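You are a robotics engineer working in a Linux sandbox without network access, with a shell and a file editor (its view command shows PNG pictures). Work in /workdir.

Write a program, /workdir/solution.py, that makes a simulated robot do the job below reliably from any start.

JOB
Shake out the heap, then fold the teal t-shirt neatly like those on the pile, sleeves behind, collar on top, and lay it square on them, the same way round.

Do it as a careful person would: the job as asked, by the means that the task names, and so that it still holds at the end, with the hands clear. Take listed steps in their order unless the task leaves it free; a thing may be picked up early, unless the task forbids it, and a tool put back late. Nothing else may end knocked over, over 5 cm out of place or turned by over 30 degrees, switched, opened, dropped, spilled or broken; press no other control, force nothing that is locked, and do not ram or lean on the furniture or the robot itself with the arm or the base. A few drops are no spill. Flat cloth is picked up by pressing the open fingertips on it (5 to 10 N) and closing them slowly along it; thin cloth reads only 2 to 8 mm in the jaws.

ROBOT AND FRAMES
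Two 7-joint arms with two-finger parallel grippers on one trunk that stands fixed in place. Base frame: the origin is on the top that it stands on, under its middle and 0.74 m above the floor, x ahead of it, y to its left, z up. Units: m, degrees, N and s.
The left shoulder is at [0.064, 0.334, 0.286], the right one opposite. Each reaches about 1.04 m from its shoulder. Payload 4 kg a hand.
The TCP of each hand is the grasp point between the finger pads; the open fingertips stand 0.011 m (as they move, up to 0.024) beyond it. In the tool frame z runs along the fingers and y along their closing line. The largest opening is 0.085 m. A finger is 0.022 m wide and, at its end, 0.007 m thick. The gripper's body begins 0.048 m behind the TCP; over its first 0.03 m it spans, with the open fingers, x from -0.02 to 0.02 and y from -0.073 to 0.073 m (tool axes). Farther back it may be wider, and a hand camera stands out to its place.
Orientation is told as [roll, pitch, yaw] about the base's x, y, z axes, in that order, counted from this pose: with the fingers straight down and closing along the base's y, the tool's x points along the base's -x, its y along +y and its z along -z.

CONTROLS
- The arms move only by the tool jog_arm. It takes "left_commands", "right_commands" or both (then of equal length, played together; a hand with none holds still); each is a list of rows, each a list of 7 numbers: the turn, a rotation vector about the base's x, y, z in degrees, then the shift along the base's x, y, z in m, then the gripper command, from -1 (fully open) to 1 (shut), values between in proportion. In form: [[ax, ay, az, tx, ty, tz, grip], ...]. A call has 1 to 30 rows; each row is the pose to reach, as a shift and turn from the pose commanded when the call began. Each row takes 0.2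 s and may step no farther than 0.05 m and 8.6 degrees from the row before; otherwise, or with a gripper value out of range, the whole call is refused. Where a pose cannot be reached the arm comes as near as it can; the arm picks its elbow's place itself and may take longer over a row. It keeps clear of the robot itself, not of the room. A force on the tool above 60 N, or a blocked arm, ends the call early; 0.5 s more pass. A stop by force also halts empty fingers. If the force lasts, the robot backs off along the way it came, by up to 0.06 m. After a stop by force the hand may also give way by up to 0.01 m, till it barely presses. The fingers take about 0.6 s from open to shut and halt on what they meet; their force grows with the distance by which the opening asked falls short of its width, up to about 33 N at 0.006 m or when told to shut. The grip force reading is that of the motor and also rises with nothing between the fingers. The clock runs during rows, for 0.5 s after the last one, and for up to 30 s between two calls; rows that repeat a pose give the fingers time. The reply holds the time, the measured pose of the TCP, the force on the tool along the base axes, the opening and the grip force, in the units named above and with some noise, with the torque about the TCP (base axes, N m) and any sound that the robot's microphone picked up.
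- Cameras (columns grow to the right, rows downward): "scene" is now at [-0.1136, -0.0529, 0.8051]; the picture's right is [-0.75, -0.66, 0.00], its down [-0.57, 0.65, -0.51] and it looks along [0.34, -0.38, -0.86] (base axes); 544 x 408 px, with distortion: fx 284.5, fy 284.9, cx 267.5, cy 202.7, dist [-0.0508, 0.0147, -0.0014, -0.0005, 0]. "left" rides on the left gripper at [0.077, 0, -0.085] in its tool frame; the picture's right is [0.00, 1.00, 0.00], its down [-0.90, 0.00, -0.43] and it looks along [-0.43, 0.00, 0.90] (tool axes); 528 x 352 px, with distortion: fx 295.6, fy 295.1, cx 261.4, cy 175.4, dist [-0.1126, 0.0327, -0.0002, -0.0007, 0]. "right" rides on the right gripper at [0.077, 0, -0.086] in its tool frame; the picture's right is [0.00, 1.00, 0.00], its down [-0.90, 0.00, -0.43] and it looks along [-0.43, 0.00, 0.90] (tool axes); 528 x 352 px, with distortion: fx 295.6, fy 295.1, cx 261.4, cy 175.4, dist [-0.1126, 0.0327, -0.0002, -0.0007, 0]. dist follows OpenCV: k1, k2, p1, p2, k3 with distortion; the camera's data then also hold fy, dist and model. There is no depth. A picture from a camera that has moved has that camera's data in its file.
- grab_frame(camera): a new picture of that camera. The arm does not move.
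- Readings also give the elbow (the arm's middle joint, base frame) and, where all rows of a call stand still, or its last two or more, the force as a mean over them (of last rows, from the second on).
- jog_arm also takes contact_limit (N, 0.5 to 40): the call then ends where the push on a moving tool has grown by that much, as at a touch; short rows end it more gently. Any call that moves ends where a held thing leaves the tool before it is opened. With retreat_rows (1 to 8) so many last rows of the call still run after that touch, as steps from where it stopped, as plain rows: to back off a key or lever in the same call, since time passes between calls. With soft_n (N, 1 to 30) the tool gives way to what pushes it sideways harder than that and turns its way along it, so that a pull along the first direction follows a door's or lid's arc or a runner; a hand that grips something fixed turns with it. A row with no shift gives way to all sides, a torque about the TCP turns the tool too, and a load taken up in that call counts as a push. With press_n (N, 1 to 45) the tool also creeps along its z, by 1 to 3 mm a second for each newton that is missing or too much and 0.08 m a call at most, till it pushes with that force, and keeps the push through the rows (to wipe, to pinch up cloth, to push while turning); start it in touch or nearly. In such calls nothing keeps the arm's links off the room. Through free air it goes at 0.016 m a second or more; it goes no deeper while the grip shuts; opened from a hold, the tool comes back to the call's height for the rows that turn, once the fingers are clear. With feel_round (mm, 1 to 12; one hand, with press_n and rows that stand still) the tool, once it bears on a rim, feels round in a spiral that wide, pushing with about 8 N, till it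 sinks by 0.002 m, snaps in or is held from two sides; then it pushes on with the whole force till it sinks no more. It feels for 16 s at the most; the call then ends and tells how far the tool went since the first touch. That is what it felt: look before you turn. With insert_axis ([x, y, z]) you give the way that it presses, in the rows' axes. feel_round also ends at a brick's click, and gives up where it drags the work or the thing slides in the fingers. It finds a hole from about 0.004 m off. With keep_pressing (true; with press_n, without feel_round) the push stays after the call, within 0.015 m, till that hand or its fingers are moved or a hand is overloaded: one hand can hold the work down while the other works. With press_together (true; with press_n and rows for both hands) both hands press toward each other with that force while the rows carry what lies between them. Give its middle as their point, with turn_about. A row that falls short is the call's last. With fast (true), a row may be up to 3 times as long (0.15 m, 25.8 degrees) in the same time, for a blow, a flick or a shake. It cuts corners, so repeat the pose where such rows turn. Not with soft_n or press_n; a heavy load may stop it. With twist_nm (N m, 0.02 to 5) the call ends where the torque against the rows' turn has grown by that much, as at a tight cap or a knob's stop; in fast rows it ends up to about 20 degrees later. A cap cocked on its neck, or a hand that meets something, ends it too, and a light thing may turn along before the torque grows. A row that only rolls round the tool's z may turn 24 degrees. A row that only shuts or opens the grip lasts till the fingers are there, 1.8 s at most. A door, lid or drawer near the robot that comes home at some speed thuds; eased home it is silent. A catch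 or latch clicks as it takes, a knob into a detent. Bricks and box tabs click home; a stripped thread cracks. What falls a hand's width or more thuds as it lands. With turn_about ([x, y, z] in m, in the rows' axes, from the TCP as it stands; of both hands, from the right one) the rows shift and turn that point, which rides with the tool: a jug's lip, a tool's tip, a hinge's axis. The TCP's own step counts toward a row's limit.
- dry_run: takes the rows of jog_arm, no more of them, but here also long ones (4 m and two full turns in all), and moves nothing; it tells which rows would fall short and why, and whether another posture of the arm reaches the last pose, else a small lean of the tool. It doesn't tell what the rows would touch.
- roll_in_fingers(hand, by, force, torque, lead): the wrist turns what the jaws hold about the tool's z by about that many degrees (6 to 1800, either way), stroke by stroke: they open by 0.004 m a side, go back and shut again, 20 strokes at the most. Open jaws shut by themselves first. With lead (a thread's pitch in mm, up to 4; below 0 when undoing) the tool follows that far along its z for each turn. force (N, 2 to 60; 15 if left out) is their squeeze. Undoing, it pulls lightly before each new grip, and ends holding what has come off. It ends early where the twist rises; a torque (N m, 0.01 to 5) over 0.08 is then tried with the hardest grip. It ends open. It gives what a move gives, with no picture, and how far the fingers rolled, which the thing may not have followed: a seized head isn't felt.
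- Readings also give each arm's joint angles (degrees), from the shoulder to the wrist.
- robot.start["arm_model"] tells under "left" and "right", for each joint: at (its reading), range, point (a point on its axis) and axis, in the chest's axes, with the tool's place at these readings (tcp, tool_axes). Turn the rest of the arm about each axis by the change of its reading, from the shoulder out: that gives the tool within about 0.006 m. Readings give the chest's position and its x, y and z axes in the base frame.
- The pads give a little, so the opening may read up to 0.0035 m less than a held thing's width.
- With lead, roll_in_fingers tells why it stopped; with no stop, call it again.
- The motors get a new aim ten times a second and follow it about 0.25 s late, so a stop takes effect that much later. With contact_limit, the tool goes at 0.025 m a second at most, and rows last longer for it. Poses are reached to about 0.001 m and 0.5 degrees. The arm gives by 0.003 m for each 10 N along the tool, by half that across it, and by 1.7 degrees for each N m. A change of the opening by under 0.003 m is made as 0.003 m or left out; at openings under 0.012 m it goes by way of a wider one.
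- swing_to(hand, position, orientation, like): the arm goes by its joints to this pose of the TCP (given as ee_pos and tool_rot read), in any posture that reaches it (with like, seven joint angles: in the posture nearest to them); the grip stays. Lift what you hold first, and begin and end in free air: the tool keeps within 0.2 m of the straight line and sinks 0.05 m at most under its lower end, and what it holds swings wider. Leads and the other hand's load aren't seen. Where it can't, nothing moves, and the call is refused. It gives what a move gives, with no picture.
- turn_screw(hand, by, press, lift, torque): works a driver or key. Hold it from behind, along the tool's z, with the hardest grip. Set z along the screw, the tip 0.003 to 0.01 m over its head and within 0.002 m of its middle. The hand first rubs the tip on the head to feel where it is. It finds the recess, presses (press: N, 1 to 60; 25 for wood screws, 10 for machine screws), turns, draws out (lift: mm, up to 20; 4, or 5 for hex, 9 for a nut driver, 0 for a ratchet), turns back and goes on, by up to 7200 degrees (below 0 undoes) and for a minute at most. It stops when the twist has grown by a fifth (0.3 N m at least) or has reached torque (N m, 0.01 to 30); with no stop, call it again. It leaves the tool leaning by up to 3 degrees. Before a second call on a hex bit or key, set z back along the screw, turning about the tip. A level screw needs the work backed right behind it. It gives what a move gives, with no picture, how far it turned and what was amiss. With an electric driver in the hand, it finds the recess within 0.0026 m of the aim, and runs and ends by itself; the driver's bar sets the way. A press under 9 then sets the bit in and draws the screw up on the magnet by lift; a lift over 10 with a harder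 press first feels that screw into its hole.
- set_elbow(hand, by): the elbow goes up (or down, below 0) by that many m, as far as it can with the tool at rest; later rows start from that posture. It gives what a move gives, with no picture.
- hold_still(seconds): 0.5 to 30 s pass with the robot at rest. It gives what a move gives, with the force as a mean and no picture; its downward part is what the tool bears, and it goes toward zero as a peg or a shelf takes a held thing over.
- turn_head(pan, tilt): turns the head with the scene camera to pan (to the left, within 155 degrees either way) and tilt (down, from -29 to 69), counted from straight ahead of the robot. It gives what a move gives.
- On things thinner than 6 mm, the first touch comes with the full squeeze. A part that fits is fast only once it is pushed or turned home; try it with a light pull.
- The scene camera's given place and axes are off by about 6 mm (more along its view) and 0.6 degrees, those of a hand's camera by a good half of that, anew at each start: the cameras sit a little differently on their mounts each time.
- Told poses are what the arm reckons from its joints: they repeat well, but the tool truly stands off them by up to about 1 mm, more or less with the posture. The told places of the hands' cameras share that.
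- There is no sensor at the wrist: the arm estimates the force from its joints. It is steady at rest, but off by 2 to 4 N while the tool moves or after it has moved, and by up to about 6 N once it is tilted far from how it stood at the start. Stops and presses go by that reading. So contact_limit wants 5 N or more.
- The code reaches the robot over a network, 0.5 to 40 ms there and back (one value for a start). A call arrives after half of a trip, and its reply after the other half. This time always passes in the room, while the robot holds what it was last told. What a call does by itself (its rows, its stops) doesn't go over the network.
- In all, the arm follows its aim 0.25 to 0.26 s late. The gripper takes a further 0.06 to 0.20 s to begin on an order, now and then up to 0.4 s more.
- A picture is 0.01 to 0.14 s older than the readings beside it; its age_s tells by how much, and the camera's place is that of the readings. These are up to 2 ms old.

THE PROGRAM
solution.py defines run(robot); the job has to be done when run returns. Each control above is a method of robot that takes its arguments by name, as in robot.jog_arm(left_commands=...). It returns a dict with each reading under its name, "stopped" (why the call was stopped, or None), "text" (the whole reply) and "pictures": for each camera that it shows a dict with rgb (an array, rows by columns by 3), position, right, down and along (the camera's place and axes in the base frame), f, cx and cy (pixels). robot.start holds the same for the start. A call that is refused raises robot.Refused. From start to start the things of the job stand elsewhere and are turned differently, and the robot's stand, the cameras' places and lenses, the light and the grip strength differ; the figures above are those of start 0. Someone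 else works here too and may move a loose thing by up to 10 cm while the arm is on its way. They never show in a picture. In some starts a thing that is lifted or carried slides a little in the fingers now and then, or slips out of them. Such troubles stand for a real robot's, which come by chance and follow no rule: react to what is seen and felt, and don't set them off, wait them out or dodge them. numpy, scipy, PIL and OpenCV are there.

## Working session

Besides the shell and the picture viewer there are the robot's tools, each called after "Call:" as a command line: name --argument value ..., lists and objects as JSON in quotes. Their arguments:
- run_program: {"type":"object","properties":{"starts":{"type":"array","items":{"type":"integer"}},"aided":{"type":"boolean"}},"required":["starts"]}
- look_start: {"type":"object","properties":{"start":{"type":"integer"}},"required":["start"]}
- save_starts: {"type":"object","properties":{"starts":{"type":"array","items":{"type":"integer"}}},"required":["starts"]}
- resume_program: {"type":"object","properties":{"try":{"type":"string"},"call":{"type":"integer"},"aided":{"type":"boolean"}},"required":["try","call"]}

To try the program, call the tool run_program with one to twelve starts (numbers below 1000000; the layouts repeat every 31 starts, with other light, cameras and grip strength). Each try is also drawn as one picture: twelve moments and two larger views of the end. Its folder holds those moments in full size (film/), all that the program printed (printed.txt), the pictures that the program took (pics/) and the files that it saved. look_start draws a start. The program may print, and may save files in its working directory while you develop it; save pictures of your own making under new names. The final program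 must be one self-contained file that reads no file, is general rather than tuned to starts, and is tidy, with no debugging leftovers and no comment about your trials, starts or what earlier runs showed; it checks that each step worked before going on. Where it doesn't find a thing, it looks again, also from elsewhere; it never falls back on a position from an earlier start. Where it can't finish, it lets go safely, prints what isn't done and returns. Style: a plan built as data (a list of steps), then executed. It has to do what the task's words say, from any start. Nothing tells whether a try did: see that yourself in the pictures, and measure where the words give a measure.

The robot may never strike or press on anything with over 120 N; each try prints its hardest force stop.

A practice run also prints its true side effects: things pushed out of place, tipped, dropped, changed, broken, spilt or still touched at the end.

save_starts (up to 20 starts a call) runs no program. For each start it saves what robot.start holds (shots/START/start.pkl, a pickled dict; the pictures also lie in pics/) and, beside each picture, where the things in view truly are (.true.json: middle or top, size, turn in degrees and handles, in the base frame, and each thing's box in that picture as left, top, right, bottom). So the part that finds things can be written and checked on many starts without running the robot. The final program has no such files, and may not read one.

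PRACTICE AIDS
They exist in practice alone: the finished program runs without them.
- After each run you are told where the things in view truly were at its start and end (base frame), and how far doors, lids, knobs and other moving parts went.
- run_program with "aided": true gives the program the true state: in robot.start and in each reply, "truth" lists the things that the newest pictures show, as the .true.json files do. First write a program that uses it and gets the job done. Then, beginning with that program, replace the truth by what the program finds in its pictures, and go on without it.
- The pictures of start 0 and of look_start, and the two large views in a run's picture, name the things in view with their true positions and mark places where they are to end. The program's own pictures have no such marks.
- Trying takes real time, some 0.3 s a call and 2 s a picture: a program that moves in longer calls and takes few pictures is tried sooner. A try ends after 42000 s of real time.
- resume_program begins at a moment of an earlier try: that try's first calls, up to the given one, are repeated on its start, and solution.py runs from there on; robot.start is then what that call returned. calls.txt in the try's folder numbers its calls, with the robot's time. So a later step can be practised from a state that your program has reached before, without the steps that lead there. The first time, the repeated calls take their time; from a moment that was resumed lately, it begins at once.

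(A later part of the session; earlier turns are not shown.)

```bash
cd /workdir/src; cat d_vision.py
```

```text
# ---------------------------------------------------------------- seeing

CLOTH_HEIGHT = 0.008        # of a lying edge, as seen from above
NECKLINE = np.array([(0, 0.009), (0.025, 0.007), (0.047, 0), (0.058, 0.009), (0.085, 0.021)])   # out, down


def behind_fingers(x, y):
    """Which rays of a hand camera may end on its open fingers."""
    return ((y > 0.10 + 0.6 * np.maximum(np.abs(x) - 0.49, 0))
            & (np.abs(x) > 0.28 + 0.45 * np.maximum(y - 0.28, 0)))


class Picture:
    """A camera's picture, and which of its pixels aren't covered by the robot."""

    def __init__(self, data, balls, radii, on_hand, error=(0.0, 0.0)):
        self.data, self.axes = data, np.array([data['right'], data['down'], data['along']]).T
        self.position = data['position'] - self.axes[:, :2] @ error
        self.rgb = np.ascontiguousarray(data['rgb']).astype(np.float32)
        height, width = self.rgb.shape[:2]
        self.clear = np.zeros((height, width), np.float32)
        self.clear[2:-2, 2:-2] = 1
        depths = (balls - self.position) @ self.axes[:, 2]
        for pixel, depth, radius in zip(self.pixels(balls), depths, radii):
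            if depth > 0.15 and pixel[0] > -9999:
                size = data['f'] * radius / depth
                cv2.circle(self.clear, (int(pixel[0]), int(pixel[1])), int(1.15 * size), 0, -1)
        if on_hand:
            rows, columns = np.indices((height, width))
            self.clear[behind_fingers((columns - data['cx']) / data['f'],
                                      (rows - data['cy']) / data['f'])] = 0

    def pixels(self, points):
        data, local = self.data, (points - self.position) @ self.axes
        x, y = np.moveaxis(local[..., :2] / np.maximum(local[..., 2:], 1e-3), -1, 0)
        k1, k2, p1, p2, k3 = data.get('dist', np.zeros(5))
        r = x * x + y * y
        grown = 1 + r * (k1 + r * (k2 + r * k3))
        u = data['f'] * (x * grown + 2 * p1 * x * y + p2 * (r + 2 * x * x)) + data['cx']
        v = data.get('fy', data['f']) * (y * grown + p1 * (r + 2 * y * y) + 2 * p2 * x * y) + data['cy']
        return np.where((r < 2.2)[..., None], np.stack([u, v], -1), -9999).astype(np.float32)


class TopView:
    """A picture redrawn from above on a level plane, in a frame's rows (s) and columns (t)."""

    def __init__(self, picture, frame, height=CLOTH_HEIGHT, half=0.42, cell=0.002):
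        self.picture, self.frame, self.height, self.cell = picture, frame, height, cell
        self.ticks = np.arange(-half, half, cell)
        self.xy = frame.at(self.ticks[:, None], self.ticks[None, :])
        pixels = picture.pixels(lifted(self.xy, height))
        self.rgb = cv2.remap(picture.rgb, pixels, None, cv2.INTER_LINEAR)
        self.clear = cv2.remap(picture.clear, pixels, None, cv2.INTER_NEAREST) > 0
        self.inside = cv2.remap(np.ones_like(picture.clear), pixels, None, cv2.INTER_LINEAR) > 0.99
        red, green, blue = np.moveaxis(np.log(cv2.GaussianBlur(self.rgb, (0, 0), 0.8) + 6), -1, 0)
        self.green_over_red, self.green_over_blue = green - red, green - blue

    def morph(self, mask, operation, radius):
        size = 2 * max(1, round(radius / self.cell)) + 1
        disc = cv2.getStructuringElement(cv2.MORPH_ELLIPSE, (size, size))
        return cv2.morphologyEx(mask.astype(np.uint8), operation, disc) > 0

    @cached_property
    def teal(self):
        """Cells of the shirts' colour, cut halfway between that and what lies around it."""
        cool = (self.green_over_red > 0.3) & (np.abs(self.green_over_blue) < 0.4) & self.inside
        core = self.morph(cool, cv2.MORPH_ERODE, 0.012)
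        if not core.any():
            return core
        depth, hue = np.median(self.green_over_red[core]), np.median(self.green_over_blue[core])
        near = np.abs(self.green_over_blue - hue) < 0.3
        teal = (self.green_over_red > max(0.4 * depth, 0.2)) & near & self.inside
        return self.morph(teal, cv2.MORPH_OPEN, 0.004)

    @cached_property
    def cloth(self):
        """Teal cells, the print's blue, purple, red and green ones, and all that they enclose."""
        over_red, over_blue = self.green_over_red, self.green_over_blue
        vivid = ((over_blue < -0.3) | (over_red < -0.45) & (over_blue < 0.2)
                 | (over_red > 0.6) & (over_blue > 0.25))
        vivid = self.morph(vivid & self.clear, cv2.MORPH_OPEN, 0.004)
        vivid &= self.morph(self.teal, cv2.MORPH_DILATE, 0.025)
        return ndimage.binary_fill_holes(self.morph(self.teal | vivid, cv2.MORPH_CLOSE, 0.004))

    @cached_property
    def printed(self):
        return self.morph(self.cloth & ~self.teal & self.clear, cv2.MORPH_OPEN, 0.008)

    @cached_property
    def lower_print(self):
        """The print's blue, purple and red dots, which nothing on the table looks like."""
        return self.morph(self.printed & (self.green_over_blue < 0.2), cv2.MORPH_OPEN, 0.006)

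    def pieces(self, mask, least=0.002):
        """The connected parts of a mask that have some area, largest first."""
        labels, _ = ndimage.label(mask)
        areas = np.bincount(labels.ravel())[1:] * self.cell ** 2
        return [labels == i + 1 for i in np.argsort(-areas) if areas[i] > least]

    def garments(self):
        """The cloth, parted into the things that it makes up even if they touch; largest first."""
        cores, count = ndimage.label(self.morph(self.cloth, cv2.MORPH_ERODE, 0.04))
        joined_up, _ = ndimage.label(self.cloth)
        nearest = cores[tuple(ndimage.distance_transform_edt(
            cores == 0, return_distances=False, return_indices=True))]
        parts = [(nearest == i) & np.isin(joined_up, joined_up[cores == i])
                 for i in range(1, count + 1)]
        return sorted(parts, key=lambda part: -part.sum())

    def area(self, mask):
        return mask.sum() * self.cell ** 2

    def places_at(self, height):
        """Where the rays through the cells meet another level."""
        eye = self.picture.position
        return eye[:2] + (self.xy - eye[:2]) * (eye[2] - height) / (eye[2] - self.height)

    def covered_by(self, box, margin):
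        """The cells that a box stands on or hides."""
        return np.any([box.outside(self.places_at(z)) < margin
                       for z in (self.height, box.top / 2, box.top)], 0)

    def detail(self):
        """The fine changes of brightness and colour."""
        layers = np.dstack([np.log(self.rgb.mean(-1) + 6), self.green_over_red, self.green_over_blue])
        fine, coarse = (cv2.GaussianBlur(layers, (0, 0), blur / self.cell) for blur in (0.003, 0.008))
        return np.clip(fine - coarse, -0.15, 0.15) * self.morph(self.clear, cv2.MORPH_ERODE, 0.015)[..., None]

    def shift_from(self, other, most=0.035):
        """By how much things lie elsewhere than in another view, and how alike the two are then."""
        cells = round(most / self.cell)
        fits = cv2.matchTemplate(self.detail(), other.detail()[cells:-cells, cells:-cells], cv2.TM_CCORR_NORMED)
        shift = self.cell * (np.array(np.unravel_index(fits.argmax(), fits.shape)) - cells)
        return self.frame.at(*shift) - self.frame.origin, fits.max()

    def locate(self, earlier, about):
        """Where an earlier view's frame would have to lie for its print to fall on this one's."""
        cells = earlier.morph(earlier.printed, cv2.MORPH_DILATE, 0.008)[::2, ::2]
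        s, t = earlier.frame.of(earlier.xy[::2, ::2][cells])
        now = np.dstack([self.green_over_red, self.green_over_blue])
        then = np.dstack([earlier.green_over_red, earlier.green_over_blue])[::2, ::2][cells]
        now, then = now - np.median(now[self.teal], 0), then - np.median(
            np.dstack([earlier.green_over_red, earlier.green_over_blue])[earlier.teal], 0)
        best, ticks = about, np.arange(-6, 7)
        for shift, turn in ((0.012, 6.0), (0.002, 1.0)):
            origins = best.at(shift * ticks[:, None], shift * ticks[None, :]).reshape(-1, 1, 2)
            angles = best.angle + turn * ticks
            misfit = np.array([
                np.minimum(norm(self.sample(now, Frame(origins, angle).at(s, t)) - then), 0.8).mean(-1)
                for angle in angles])
            i, j = np.unravel_index(misfit.argmin(), misfit.shape)
            best = Frame(origins[j, 0], angles[i])
        return best, misfit.min()

    def outline(self, mask):
        """The edge of a mask's largest part, anticlockwise, about a cell from point to point."""
        contours, _ = cv2.findContours(mask.astype(np.uint8), cv2.RETR_EXTERNAL, cv2.CHAIN_APPROX_NONE)
        columns, rows = max(contours, key=cv2.contourArea)[:, 0].T
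        points = ndimage.gaussian_filter1d(self.xy[rows, columns], 1.2, axis=0, mode='wrap')
        x, y = points.T
        return points if (x * np.roll(y, -1) - y * np.roll(x, -1)).sum() > 0 else points[::-1]

    def sample(self, mask, xy):
        index = np.round((np.stack(self.frame.of(xy)) - self.ticks[0]) / self.cell).astype(int)
        return mask[tuple(np.clip(index, 0, len(self.ticks) - 1))]


@dataclass
class Corner:
    point: np.ndarray
    inward: np.ndarray


def corners(outline, reach=11):
    """The outward corners of an outline."""
    before, after = (unit(np.roll(outline, shift, 0) - outline) for shift in (reach, -reach))
    angle = (bearing(before) - bearing(after)) % 360
    sharp = (angle == ndimage.minimum_filter1d(angle, 2 * reach, mode='wrap')) & (angle < 150)
    return [Corner(outline[i], unit(before[i] + after[i])) for i in np.flatnonzero(sharp)]


def fit_box(outline, angle, swing=10):
    """The rectangle round an outline, turned from the given angle till the sides run along it."""
    def crookedness(way):
        s, t = Frame(np.zeros(2), way).of(outline)
        total = 0.0
        for along, across in ((s, t), (t, s)):
            middle = np.abs(across - (across.max() + across.min()) / 2) < 0.38 * np.ptp(across)
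            high = along > (along.max() + along.min()) / 2
            total += sum(((side - side.mean()) ** 2).sum()
                         for side in (along[middle & ~high], along[middle & high]) if len(side))
        return total
    frame = Frame(np.zeros(2), min(angle + np.arange(-swing, swing + 0.1, 0.5), key=crookedness))
    low, high = np.percentile(frame.of(outline), (0.5, 99.5), axis=1)
    return Box(frame.at(*(low + high) / 2), frame.angle, *(high - low))


def find_neck(outline, flat):
    """The middle of a flat shirt's collar: where its upper edge best follows a neckline."""
    s, t = flat.of(outline)
    ticks, across, middles = (np.arange(-most, most + 1e-3, 0.002) for most in (0.16, 0.08, 0.07))
    edge = np.where(np.abs(t - ticks[:, None]) < 0.002, s, s.min() + 0.1).min(-1)
    necklines = [np.interp(np.abs(across) / wider, *NECKLINE.T) + slant * across
                 for wider in (0.85, 1.0, 1.15) for slant in np.linspace(-0.16, 0.16, 17)]
    misfit = np.interp(middles[:, None] + across, ticks, edge) - np.array(necklines)[:, None]
    misfit = np.minimum(np.abs(misfit - np.median(misfit, -1, keepdims=True)), 0.008)
    return flat.at(s.min(), middles[misfit.mean(-1).min(0).argmin()])


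def table_edges(picture, angle):
    """The rectangle at this angle whose edges best part the wooden top from the floor."""
    view = TopView(picture, Frame(np.zeros(2), angle), 0.0, half=1.1, cell=0.005)
    red_less, blue_less = view.green_over_red, view.green_over_blue
    yellow = blue_less + 1.5 * red_less
    teal = view.morph((red_less > 0.45) & view.inside, cv2.MORPH_OPEN, 0.01)
    ring = (view.morph(teal, cv2.MORPH_DILATE, 0.05) & ~view.morph(teal, cv2.MORPH_DILATE, 0.015)
            & view.inside)
    wood = np.percentile(blue_less[ring], 80)
    wooden = (blue_less > wood - 0.22) & (red_less < 0.12) & view.inside
    beyond = view.inside & (red_less < 0.15)
    steps = {}
    for axis, sign in itertools.product((0, 1), (-1, 1)):
        def moved(image, cells):
            return np.roll(image, sign * cells, axis)
        step = (moved(yellow, 2) + moved(yellow, 3) - moved(yellow, -2) - moved(yellow, -3)) / 2
        step = np.clip(step, -0.12, 0.12) * (
            moved(wooden, 2) & moved(wooden, 3) & moved(beyond, -2) & moved(beyond, -3)
            & (moved(blue_less, -2) > wood / 3))
        steps[axis, sign] = step.T if axis else step
    cells, middle = np.argwhere(teal), len(view.ticks) // 2
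    cells = cells[np.abs(cells - np.median(cells, 0)).max(1) < 72]
    inner_low = np.minimum(np.percentile(cells, 3, axis=0), middle - 12).astype(int)
    inner_high = np.maximum(np.percentile(cells, 97, axis=0) - 4, middle + 12).astype(int)
    low, high, support = np.maximum(inner_low - 32, 0), inner_high + 16, np.zeros((2, 2))
    for axis in (0, 1) * 3:
        down, up = (steps[axis, sign][:, low[1 - axis]:high[1 - axis]].sum(1) for sign in (-1, 1))
        low[axis] = 5 + np.argmax(down[5:inner_low[axis]])
        high[axis] = inner_high[axis] + np.argmax(up[inner_high[axis]:-5])
        support[:, axis] = down[low[axis]], up[high[axis]]
    ends = view.ticks[np.array([low, high])]
    unseen = support.argmin()           # the far end of the table is out of sight
    ends.flat[unseen] = -0.27 if unseen < 2 else 0.27
    return (support.sum() - support.min(),
            Box(view.frame.at(*ends.mean(0)), angle, *(ends[1] - ends[0])))


def find_table(picture):
    def best(angles):
        return max((table_edges(picture, angle) for angle in angles), key=lambda pair: pair[0])[1]
    return best(best(np.arange(-44, 46, 2.0)).angle + np.arange(-1.5, 1.6, 0.5))


def farthest(values, places, place):
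    """The most of an outline's positive values at a place across it; NaN where it has a gap."""
    near = (np.abs(places - place) < 0.004) & (values > 0.03)
    return values[near].max() if near.any() else np.nan
```

```bash
cd /workdir/src; cat e_routes.py
```

```text
# ---------------------------------------------------------------- routes
# A flat shirt's frame has its origin at the neck, with s running to the hem.
# That of a folded one has it in the middle, with s running to the collar.

SHIRT_LENGTH = 0.43
HEM_HOLD, SLEEVE_HOLD, COLLAR_HOLD = 0.305, 0.43, 0.128     # between the hands, with the cloth taut
EASIEST = np.array([0.42, 0.0])             # the middle of what both hands reach
PINCH_GAP = 0.045
TIP_HEIGHT, LAID_HEIGHT = 0.03, 0.037       # of the TCP, as it is about to pinch and to let go
SLEEVE_AT = 0.11                            # s at which a sleeve is taken
SHOULDERS_OUT = 0.057, 0.067                # t at which a shoulder is taken, least and most
COLLAR_BEYOND = 0.05                        # how far the collar is carried past the hem
FOLD_INSIDE = 0.007                         # from the pile's edge to a fold that is made on it
CARRY_OUT = 0.06                            # t at which the folded shirt is taken
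CARRY_LEAN, CARRY_SPLAY = 15, 20            # the wrists lean back and apart as they lay it down


def ground(pile, xy, margin=0.0):
    return pile.top if np.min(pile.outside(xy)) < margin else 0.0


def fingertips(xy, yaw, gap):
    return Frame(xy, yaw).at(0.0, np.array([-1, 1]) * (gap / 2 + 0.004))


def beside(pile, xy, inward, gap):
    """A pinch, moved along its closing line till both fingertips come down beside the pile."""
    for shift in sorted(np.arange(-0.021, 0.045, 0.003), key=abs):
        if (pile.outside(fingertips(xy + shift * inward, bearing(inward) + 90, gap)) > 0.015).all():
            return xy + shift * inward
    return xy


def pinch_keys(pile, xy, yaw, gap=PINCH_GAP, slack=0.0, thickness=0.0, slide=(0.0, 0.0)):
    low = ground(pile, fingertips(xy, yaw, gap), 0.012) + thickness + TIP_HEIGHT
    return [Key(lifted(xy + slide, z), yaw, gap, freedom='pinch', slack=slack, slide=np.array(slide))
            for z in (max(HOVER, low + 0.12), low)]


def release_keys(last, gap, away=(0.0, 0.0)):
    """Open the fingers, sweep the cloth's edge flat with them and rise."""
    opened = replace(last, gap=gap)
    return [opened] + [replace(opened, point=last.point + lifted(away, z))
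                       for z in (0.0, HOVER - TIP_HEIGHT)]


def hold_keys(holds, step=0.045):
    """Keys for both hands from rows of middle x, y, z, the way faced and the hands' distance."""
    keys = {hand: [] for hand in HANDS}
    for *middle, facing, distance in holds:
        for hand, side in zip(HANDS, (0.5, -0.5)):
            point = middle + lifted(side * distance * heading(facing + 90), 0.0)
            keys[hand].append(Key(point, facing + 90, step=step))
    return keys


def blend(start, goal):
    """Holds that lead from one to another in short strides, turning the short way."""
    change = np.array(goal, float) - start
    change[3] = wrap(change[3])
    count = int(max(norm(change[:3]) / 0.16, abs(change[3]) / 40)) + 1
    return [start + change * (i + 1) / count for i in range(count)]


def clear_of_shoulders(hold, room=0.36):
    """A hold, moved out till neither hand is close to its own shoulder."""
    hold = np.array(hold)
    for hand, (key,) in hold_keys([hold]).items():
        out = key.point[:2] - SHOULDER[hand][:2]
        hold[:2] += max(room - norm(out), 0) * unit(out)
    return hold


def joined(*parts):
    return {hand: [key for part in parts for key in part[hand]] for hand in parts[0]}


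def arch_keys(first, goal, rise, lean, sweep=0.03):
    """Carry an edge over in an arch from a key, and let it go with the wrist leaning ahead."""
    way, keys = goal + TIP_HEIGHT * UP - first.point, []
    ahead = unit(way[:2])
    for share, up in ((0.08, 0.45), (0.3, 0.88), (0.55, 1.0), (0.82, 0.62), (1, 0)):
        point = first.point + way * [share, share, np.sqrt(share)] + up * rise * UP
        keys.append(Key(point, first.yaw, lean=share * lean * ahead, step=0.03))
    return keys + release_keys(keys[-1], 0.022, sweep * ahead)


@dataclass
class Lay:
    """Laying a hanging shirt down along a frame, from where its low end first touches."""
    frame: Frame
    forward: bool       # whether the hands move the way that they face
    drop: float         # how far the shirt hangs down
    run: float          # how far the hands travel
    width: float        # between the hands
    narrowed: float     # the most of that at the end
    low: float          # the height at which they let go
    cost: float = 0.0

    def facing(self):
        return self.frame.angle + (0 if self.forward else 180)

    def lift_keys(self, grips, pile, slack):
        """Pinch two points (the left hand's first) and raise the shirt by them till it hangs."""
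        line = grips[0] - grips[1]
        raised = np.array([*np.mean(grips, 0), 0.15, bearing(line) - 90, norm(line)])
        hang = [*self.frame.at(0.13), self.drop + 0.045, self.facing(), norm(line)]
        pinches = {hand: pinch_keys(pile, xy, bearing(line), slack=slack) for hand, xy in zip(HANDS, grips)}
        rising = {hand: [replace(key, slack=0.7 * slack)] for hand, (key,) in hold_keys([raised]).items()}
        return joined(pinches, rising, hold_keys(blend(raised, hang)))

    def lay_keys(self, pile, near=0.0):
        facing = near + wrap(self.facing() - near)
        holds = [[*self.frame.at(0.0), self.drop + 0.04, facing, self.width]]
        for share in (0, 0.25, 0.5, 0.77, 1):
            height = (self.drop + 0.01) * (1 - share) + self.low * share ** 3
            width = self.width - max(self.width - self.narrowed, 0) * share ** 3
            holds.append([*self.frame.at(min(share * max(self.run, self.drop - 0.02), self.run)),
                          height, facing, width])
        keys = hold_keys(holds, 0.04)
        ahead = heading(self.frame.angle)
        for track in keys.values():
            for key in track:
                key.point[2] = max(key.point[2], ground(pile, key.point[:2], 0.025) + LAID_HEIGHT)
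            track[-2].lean, track[-1].lean = 15 * ahead, 30 * ahead
            track += release_keys(track[-1], 0.03, 0.025 * ahead)
        return keys

    def route(self, grips, pile, slack):
        """The whole way from the pinch to letting go, and how many of its keys are the lift."""
        lift = self.lift_keys(grips, pile, slack)
        keys = joined(lift, self.lay_keys(pile, lift['left'][-1].yaw - 90))
        return solve(keys, pile), len(lift['left'])


def raised_by(pile, flat):
    """How high the hem half of a flat shirt lies."""
    return ground(pile, flat.at(0.28))


def side_tracks(flat, side, edges, pile):
    """Fold a side onto the back by one or two points of its edge: rows of s, t and the crease's t."""
    tracks, gap, inward = [], 0.042, heading(flat.angle - 90 * side)
    step = raised_by(pile, flat)
    pull = (0.005 + step / 3) * (len(edges) - 1)
    for (s, out, crease), apart in zip(edges, (-pull, pull)):
        start = beside(pile, flat.at(s, side * (out - 0.005)), inward, gap)
        flap = max(side * flat.of(start)[1] - crease - gap / 2, 0)
        way = max(flap + np.hypot(flap, step) + gap / 2, out - crease)
        goal = start + way * inward + apart * heading(flat.angle)
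        keys = pinch_keys(pile, start, flat.angle, gap, slide=gap / 2 * inward)
        tracks.append(keys + arch_keys(keys[-1], lifted(goal, step + 0.015), min(0.05, 0.7 * way), 35))
    return tracks


def half_tracks(flat, shoulders, hem, pile):
    """Fold the collar half onto the hem half by the shoulders, given as (s, t).

    If the hem half lies on the pile, it is first drawn back till the fold meets the pile's edge.
    """
    tracks, step = [], raised_by(pile, flat)
    for s, t in shoulders:
        grip = s + 0.014
        keys = pinch_keys(pile, flat.at(grip, t), flat.angle + 90)
        goal, rise = flat.at(hem + COLLAR_BEYOND - grip, t), 0.09
        if step:
            free = pile.length + 0.006 - grip - PINCH_GAP / 2
            yaw = keys[0].yaw + wrap(pile.angle - flat.angle)
            back, up = (free + 0.042) * heading(55)
            keys += [Key(lifted(flat.at(grip + 0.02, t), step + 0.12), yaw, step=0.03),
                     Key(lifted(pile.at(-pile.length / 2 - back, t), step + TIP_HEIGHT + up), yaw, step=0.02)]
            goal, rise = pile.at(free + FOLD_INSIDE - pile.length / 2, t), 0.03
        tracks.append(keys + arch_keys(keys[-1], lifted(goal, step + 0.022), rise, 0, sweep=0.035))
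    return tracks


def carry_tracks(folded, pile, deeper=0.0):
    """Lift the folded shirt by its fold and draw it over the pile, collar end first."""
    out, inset, length = min(CARRY_OUT, folded.width / 2 - 0.018), 0.02 + deeper, folded.length
    grip, top, apart = inset - length / 2, length + pile.top + 0.055, 2 * out + 0.006
    first, last = pile.length / 2 + 0.015, inset + 0.008 - pile.length / 2
    holds = [np.array([*folded.at(grip + share * length), z, folded.angle, apart])
             for share, z in ((0.05, ground(pile, folded.origin) + 0.45 * length), (0.3, top))]
    across = blend(holds[-1], [*pile.at(first), top, pile.angle, apart])
    holds += [clear_of_shoulders(hold) for hold in across[:-1]] + across[-1:]
    for s, z in ((first - 0.02, length - 0.01), (0.005, 0.64 * length), (last + 0.03, 0.08), (last, 0.042)):
        holds.append([*pile.at(s), pile.top + z, holds[-1][3], apart])
    tracks, back = [], -heading(pile.angle)
    for track, side in zip(hold_keys(holds, 0.03).values(), (1, -1)):
        keys = pinch_keys(pile, folded.at(grip, side * out), folded.angle + 90, 0.055, thickness=0.012)
        for key, share, splay in zip(track[-5:], (0, 0, 0.4, 0.8, 1), (1, 1, 1, 0.5, 0)):
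            key.lean = share * CARRY_LEAN * back + splay * CARRY_SPLAY * side * heading(pile.angle + 90)
            key.stiff = 0.022
        tracks.append(keys + track + release_keys(track[-1], 0.03, 0.035 * back))
    return tracks


def push_track(pile, goal):
    """Slide the pile along its length to a goal, with the open fingertips behind its lowest shirt."""
    way = np.sign(pile.of(goal.origin)[0])
    start, end = (box.at(-way * (box.length / 2 + room)) for box, room in ((pile, 0.035), (goal, 0.004)))
    behind = -way * heading(pile.angle)
    points = ([lifted(start + 0.02 * behind, HOVER)] + list(lifted(np.linspace(start, end, 4), 0.021))
              + [lifted(end + 0.02 * behind, 0.021), lifted(end + 0.05 * behind, HOVER)])
    return [Key(point, pile.angle, FULL_GAP, 25 * behind, 'pinch', step=0.025) for point in points]


# ---------------------------------------------------------------- where to do it

def mirrored(points):
    return np.array([(s, side * t) for s, t in points for side in (1, -1)])


NECK_AT = 0.035                             # from where the hands start to lay the shirt
FLAT_EDGE = np.array([(0, 0.055), (0.04, 0.13), (0.11, 0.215), (0.17, 0.2), (0.22, 0.16),
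                      (0.29, 0.16), (0.36, 0.16), (0.42, 0.16)]) + [NECK_AT, 0]
FLAT_GRIPS = mirrored([(0.03, 0.07), (0.11, 0.215), (0.4, 0.15), (0.43, 0.07)]) + [NECK_AT, 0]
FOLDED_AT = 0.36                            # s of the middle of the folded shirt
FOLDED_EDGE = mirrored([(-0.115, 0.095), (0, 0.095), (0.115, 0.095), (0.115, 0)]) + [NECK_AT + FOLDED_AT, 0]
SHAKEN_RUN, SHAKEN_END = 0.29, 0.34         # the hands' way, and their distance at its end
DRAPED_RUN, DRAPED_END = 0.40, 0.28         # the same, laying it flat over the pile
SHAKEN_EDGE = np.array([(0.0, 0.15), (0.04, 0.16), (0.12, 0.16), (0.2, 0.16), (SHAKEN_RUN, 0.17)])
SHAKEN_HEM = mirrored([(0.042, 0.152)])


class Places:
    """Frames all over the table, in rows that follow the pile, with what speaks against each."""

    def __init__(self, table, pile, edge, grips, forward, turn):
        ticks = np.arange(-45, 46) * 0.02
        origins = pile.at(ticks[:, None], ticks[None, :]).reshape(-1, 2)
        origins = origins[(table.outside(origins) < 0.02) & (origins[:, 0] > 0) & (norm(origins) < 0.8)]
        angles = wrap(pile.angle + np.arange(0, 360, 10))
        self.origins = np.repeat(origins, len(angles), 0)
        self.angles = np.tile(angles, len(origins))
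        middle = Frame(self.origins, self.angles).at(edge[:, 0].mean())
        askew = np.abs(wrap(self.angles + (0 if forward else 180) - 0.5 * bearing(middle)))
        keep = (askew < turn) & (table.outside(middle) < -0.1) & (middle[:, 0] > 0.1)
        self.origins, self.angles = self.origins[keep], self.angles[keep]
        self.cloth, held = self.points(mirrored(np.vstack([edge, edge[1::2] / [1, 3]]))), self.points(grips)
        reach = np.stack([norm(held - SHOULDER[hand][:2]) for hand in HANDS])
        s, t = Frame(self.origins[:, None], self.angles[:, None]).of(POSTS[:, :2])
        beside = np.max([np.abs(t) - np.interp(s, *edge.T), edge[0, 0] - s, s - edge[-1, 0]], 0)
        self.cost = ((askew[keep] / 70) ** 2 + (norm(middle[keep] - EASIEST) / 0.3) ** 2
                     + ramp(table.outside(self.cloth), -0.04, 0.04).sum(-1)
                     + 2 * ramp(beside - POSTS[:, 2], 0.05, -0.01).sum(-1)
                     + (ramp(reach, 0.3, 0.13) + ramp(reach, 0.55, 0.75)).min(0).sum(-1)
                     + 0.3 * ramp(reach, 0.6, 0.95).max(0).sum(-1)
                     + ramp(norm(held[..., None, :] - POSTS[:, :2]) - POSTS[:, 2], 0.13, 0.05).sum((-1, -2)))

    def points(self, local):
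        return Frame(self.origins[:, None], self.angles[:, None]).at(*local.T)

    def best(self, count, apart):
        """Some of the cheapest frames that aren't much alike, with their costs."""
        cost, found = self.cost.copy(), []
        while len(found) < count and np.isfinite(cost).any():
            i = cost.argmin()
            found.append((Frame(self.origins[i], self.angles[i]), cost[i]))
            cost[(norm(self.origins - self.origins[i]) < apart)
                 & (np.abs(wrap(self.angles - self.angles[i])) < 15)] = np.inf
        return found


def cheapest(candidates, cost_of):
    """The candidate with the least sum of its given and its worked out cost."""
    best, least = None, np.inf
    for candidate, cost in candidates:
        if cost + 2.5 < least:
            cost += cost_of(candidate, least - cost)
            if cost < least:
                best, least = candidate, cost
    return best, least


def plan_pile_place(pile):
    """Where both hands reach the pile: as it stands, or else drawn nearer along its length."""
    def effort(place, _):
        landing = [track[-8:] for track in carry_tracks(place, place)]
        pushes = [] if place is pile else [push_track(pile, place), push_track(place, pile)]
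        return 2 * solve_either(landing, place).cost + sum(solve_either([push]).cost for push in pushes)
    nearer = [(replace(pile, origin=pile.at(-way)), 12 + 25 * way) for way in np.arange(0.1, 0.36, 0.05)]
    return cheapest([(pile, 0.0)] + nearer, effort)[0]


def frames_over_pile(table, pile):
    """Frames that put the hem half square on the pile and its corners just beyond, with their costs."""
    frames = []
    for beyond, aside, turn in itertools.product((0.025, 0.015), (0.0, 0.008, -0.008), (0, -3, 3, -6, 6)):
        middle = Frame(pile.at(0.0, aside), pile.angle + turn)
        frame = Frame(middle.at(pile.length / 2 + beyond - DRAPED_RUN - NECK_AT), middle.angle)
        tips = frame.at(*mirrored([(NECK_AT + SLEEVE_AT, 0.2), (NECK_AT + DRAPED_RUN, 0.15)]).T)
        frames.append((frame, 8 + (0.025 - beyond) / 0.02 + (aside / 0.008) ** 2 + (turn / 4) ** 2
                       + (np.maximum(table.outside(tips) / 0.015 + 0.7, 0) ** 2).sum()))
    return sorted(frames, key=lambda pair: pair[1])[:10]


def plan_flat_lay(table, pile, place, forward):
    """Where to fold: clear of the pile if there is room, else with the hem half square on it."""
    def lay_at(frame):
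        if raised_by(pile, frame):
            return Lay(frame, forward, SHIRT_LENGTH, DRAPED_RUN, HEM_HOLD, DRAPED_END, LAID_HEIGHT)
        return Lay(frame, forward, SHIRT_LENGTH, SHIRT_LENGTH, HEM_HOLD, np.inf, LAID_HEIGHT)

    def effort(frame, enough):
        lay, flat = lay_at(frame), Frame(frame.at(NECK_AT), frame.angle)
        cost = solve(lay.lay_keys(pile), pile).cost
        edges = [(SLEEVE_AT, 0.21, 0.08), (lay.run - 0.025, 0.155, 0.09)]
        later = [(half_tracks(flat, mirrored([(0.005, SHOULDERS_OUT[0])]), lay.run, pile), pile)]
        later += [(side_tracks(flat, side, edges, pile), pile) for side in (1, -1)]
        if not raised_by(pile, flat):
            folded = replace(pile, origin=flat.at(FOLDED_AT), angle=flat.angle)
            later.append((carry_tracks(folded, place), place))
        for tracks, obstacle in later:
            if cost < enough:
                cost += 0.5 * min(solve_either(tracks, obstacle).cost, 10 * TOO_HARD)
        return cost

    places = Places(table, pile, FLAT_EDGE, FLAT_GRIPS, forward, 85)
    places.cost += (ramp(pile.outside(places.cloth).min(-1), 0.05, 0.02)
                    + ramp(place.outside(places.points(FOLDED_EDGE)).min(-1), 0.07, 0.04))
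    frame, cost = cheapest(places.best(8, 0.03), effort)
    if forward and cost > 2 * TOO_HARD:
        frame, cost = min((frame, cost), cheapest(frames_over_pile(table, pile), effort), key=lambda pair: pair[1])
    return frame and replace(lay_at(frame), cost=cost)


def plan_flat_lays(table, pile, place):
    """The best flat lay going forward and going back, unless one is far worse than the other."""
    lays = [lay for forward in (True, False) if (lay := plan_flat_lay(table, pile, place, forward))]
    return {lay.forward: lay for lay in lays if all(lay.cost < other.cost + 4 * TOO_HARD for other in lays)}


def spreads(hem, face_up, flat_lays, pile, deeper=0.0):
    """The best way to take a hem by its corners and lay the shirt face down: cost, lay, route, count.

    The corners are the left and the right one as seen from outside the shirt.
    """
    across = unit(hem[0] - hem[1])
    options, homes = [], np.array([SHOULDER[hand][:2] for hand in HANDS])
    for order in sorted(([0, 1], [1, 0]), key=lambda order: (norm(hem[order] - homes) ** 2).sum()):
        lay = flat_lays.get(face_up == (order[0] == 0))
        if lay and all(lay.cost < option[0] for option in options):
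            grips = hem + (0.005 + deeper) * heading(bearing(across) - 90) + np.outer([-0.022, 0.022], across)
            route, count = lay.route(grips[order], pile, 20)
            options.append((route.cost + lay.cost, lay, route, count))
    return min(options, key=lambda option: option[0], default=(np.inf, None, None, 0))


def plan_shaken_lay(table, pile, flat_lays):
    """Where to lay the shaken shirt so that its hem can be taken, whichever side is up."""
    candidates = []
    for forward in (True, False):
        places = Places(table, pile, SHAKEN_EDGE, SHAKEN_HEM, forward, 110)
        hem = places.points(mirrored([(0.04, 0.16), (0.04, 0.08), (0.04, 0.0)])[:-1])
        ends = places.points(mirrored([(SHAKEN_RUN, SHAKEN_END / 2)])[::1 if forward else -1])
        reach = norm(ends - np.array([SHOULDER[hand][:2] for hand in HANDS]))
        places.cost += (ramp(pile.outside(hem), 0.09, 0.045).sum(-1)
                        + ramp(table.outside(hem), -0.06, 0.0).sum(-1)
                        + 0.4 * (pile.outside(places.cloth) < 0.04).sum(-1)
                        + 2 * (ramp(reach, 0.3, 0.13) + ramp(reach, 0.6, 0.8)).sum(-1))
        candidates += [(Lay(frame, forward, 0.31, SHAKEN_RUN, SLEEVE_HOLD, SHAKEN_END, 0.06), cost)
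                       for frame, cost in places.best(14, 0.1)]
    best = min(flat_lays.values(), key=lambda lay: lay.cost)
    least, cramped = best.cost, raised_by(pile, best.frame)

    def effort(lay, enough):
        cost, faces = solve(lay.lay_keys(pile), pile).cost, [lay.forward] if cramped else [False, True]
        for face_up in faces:
            if cost < enough:
                cost += (spreads(lay.frame.at(*SHAKEN_HEM.T), face_up, flat_lays, pile)[0] - least) / len(faces)
        return cost

    lay, cost = cheapest(sorted(candidates, key=lambda pair: pair[1]), effort)
    return lay and replace(lay, cost=cost)
```

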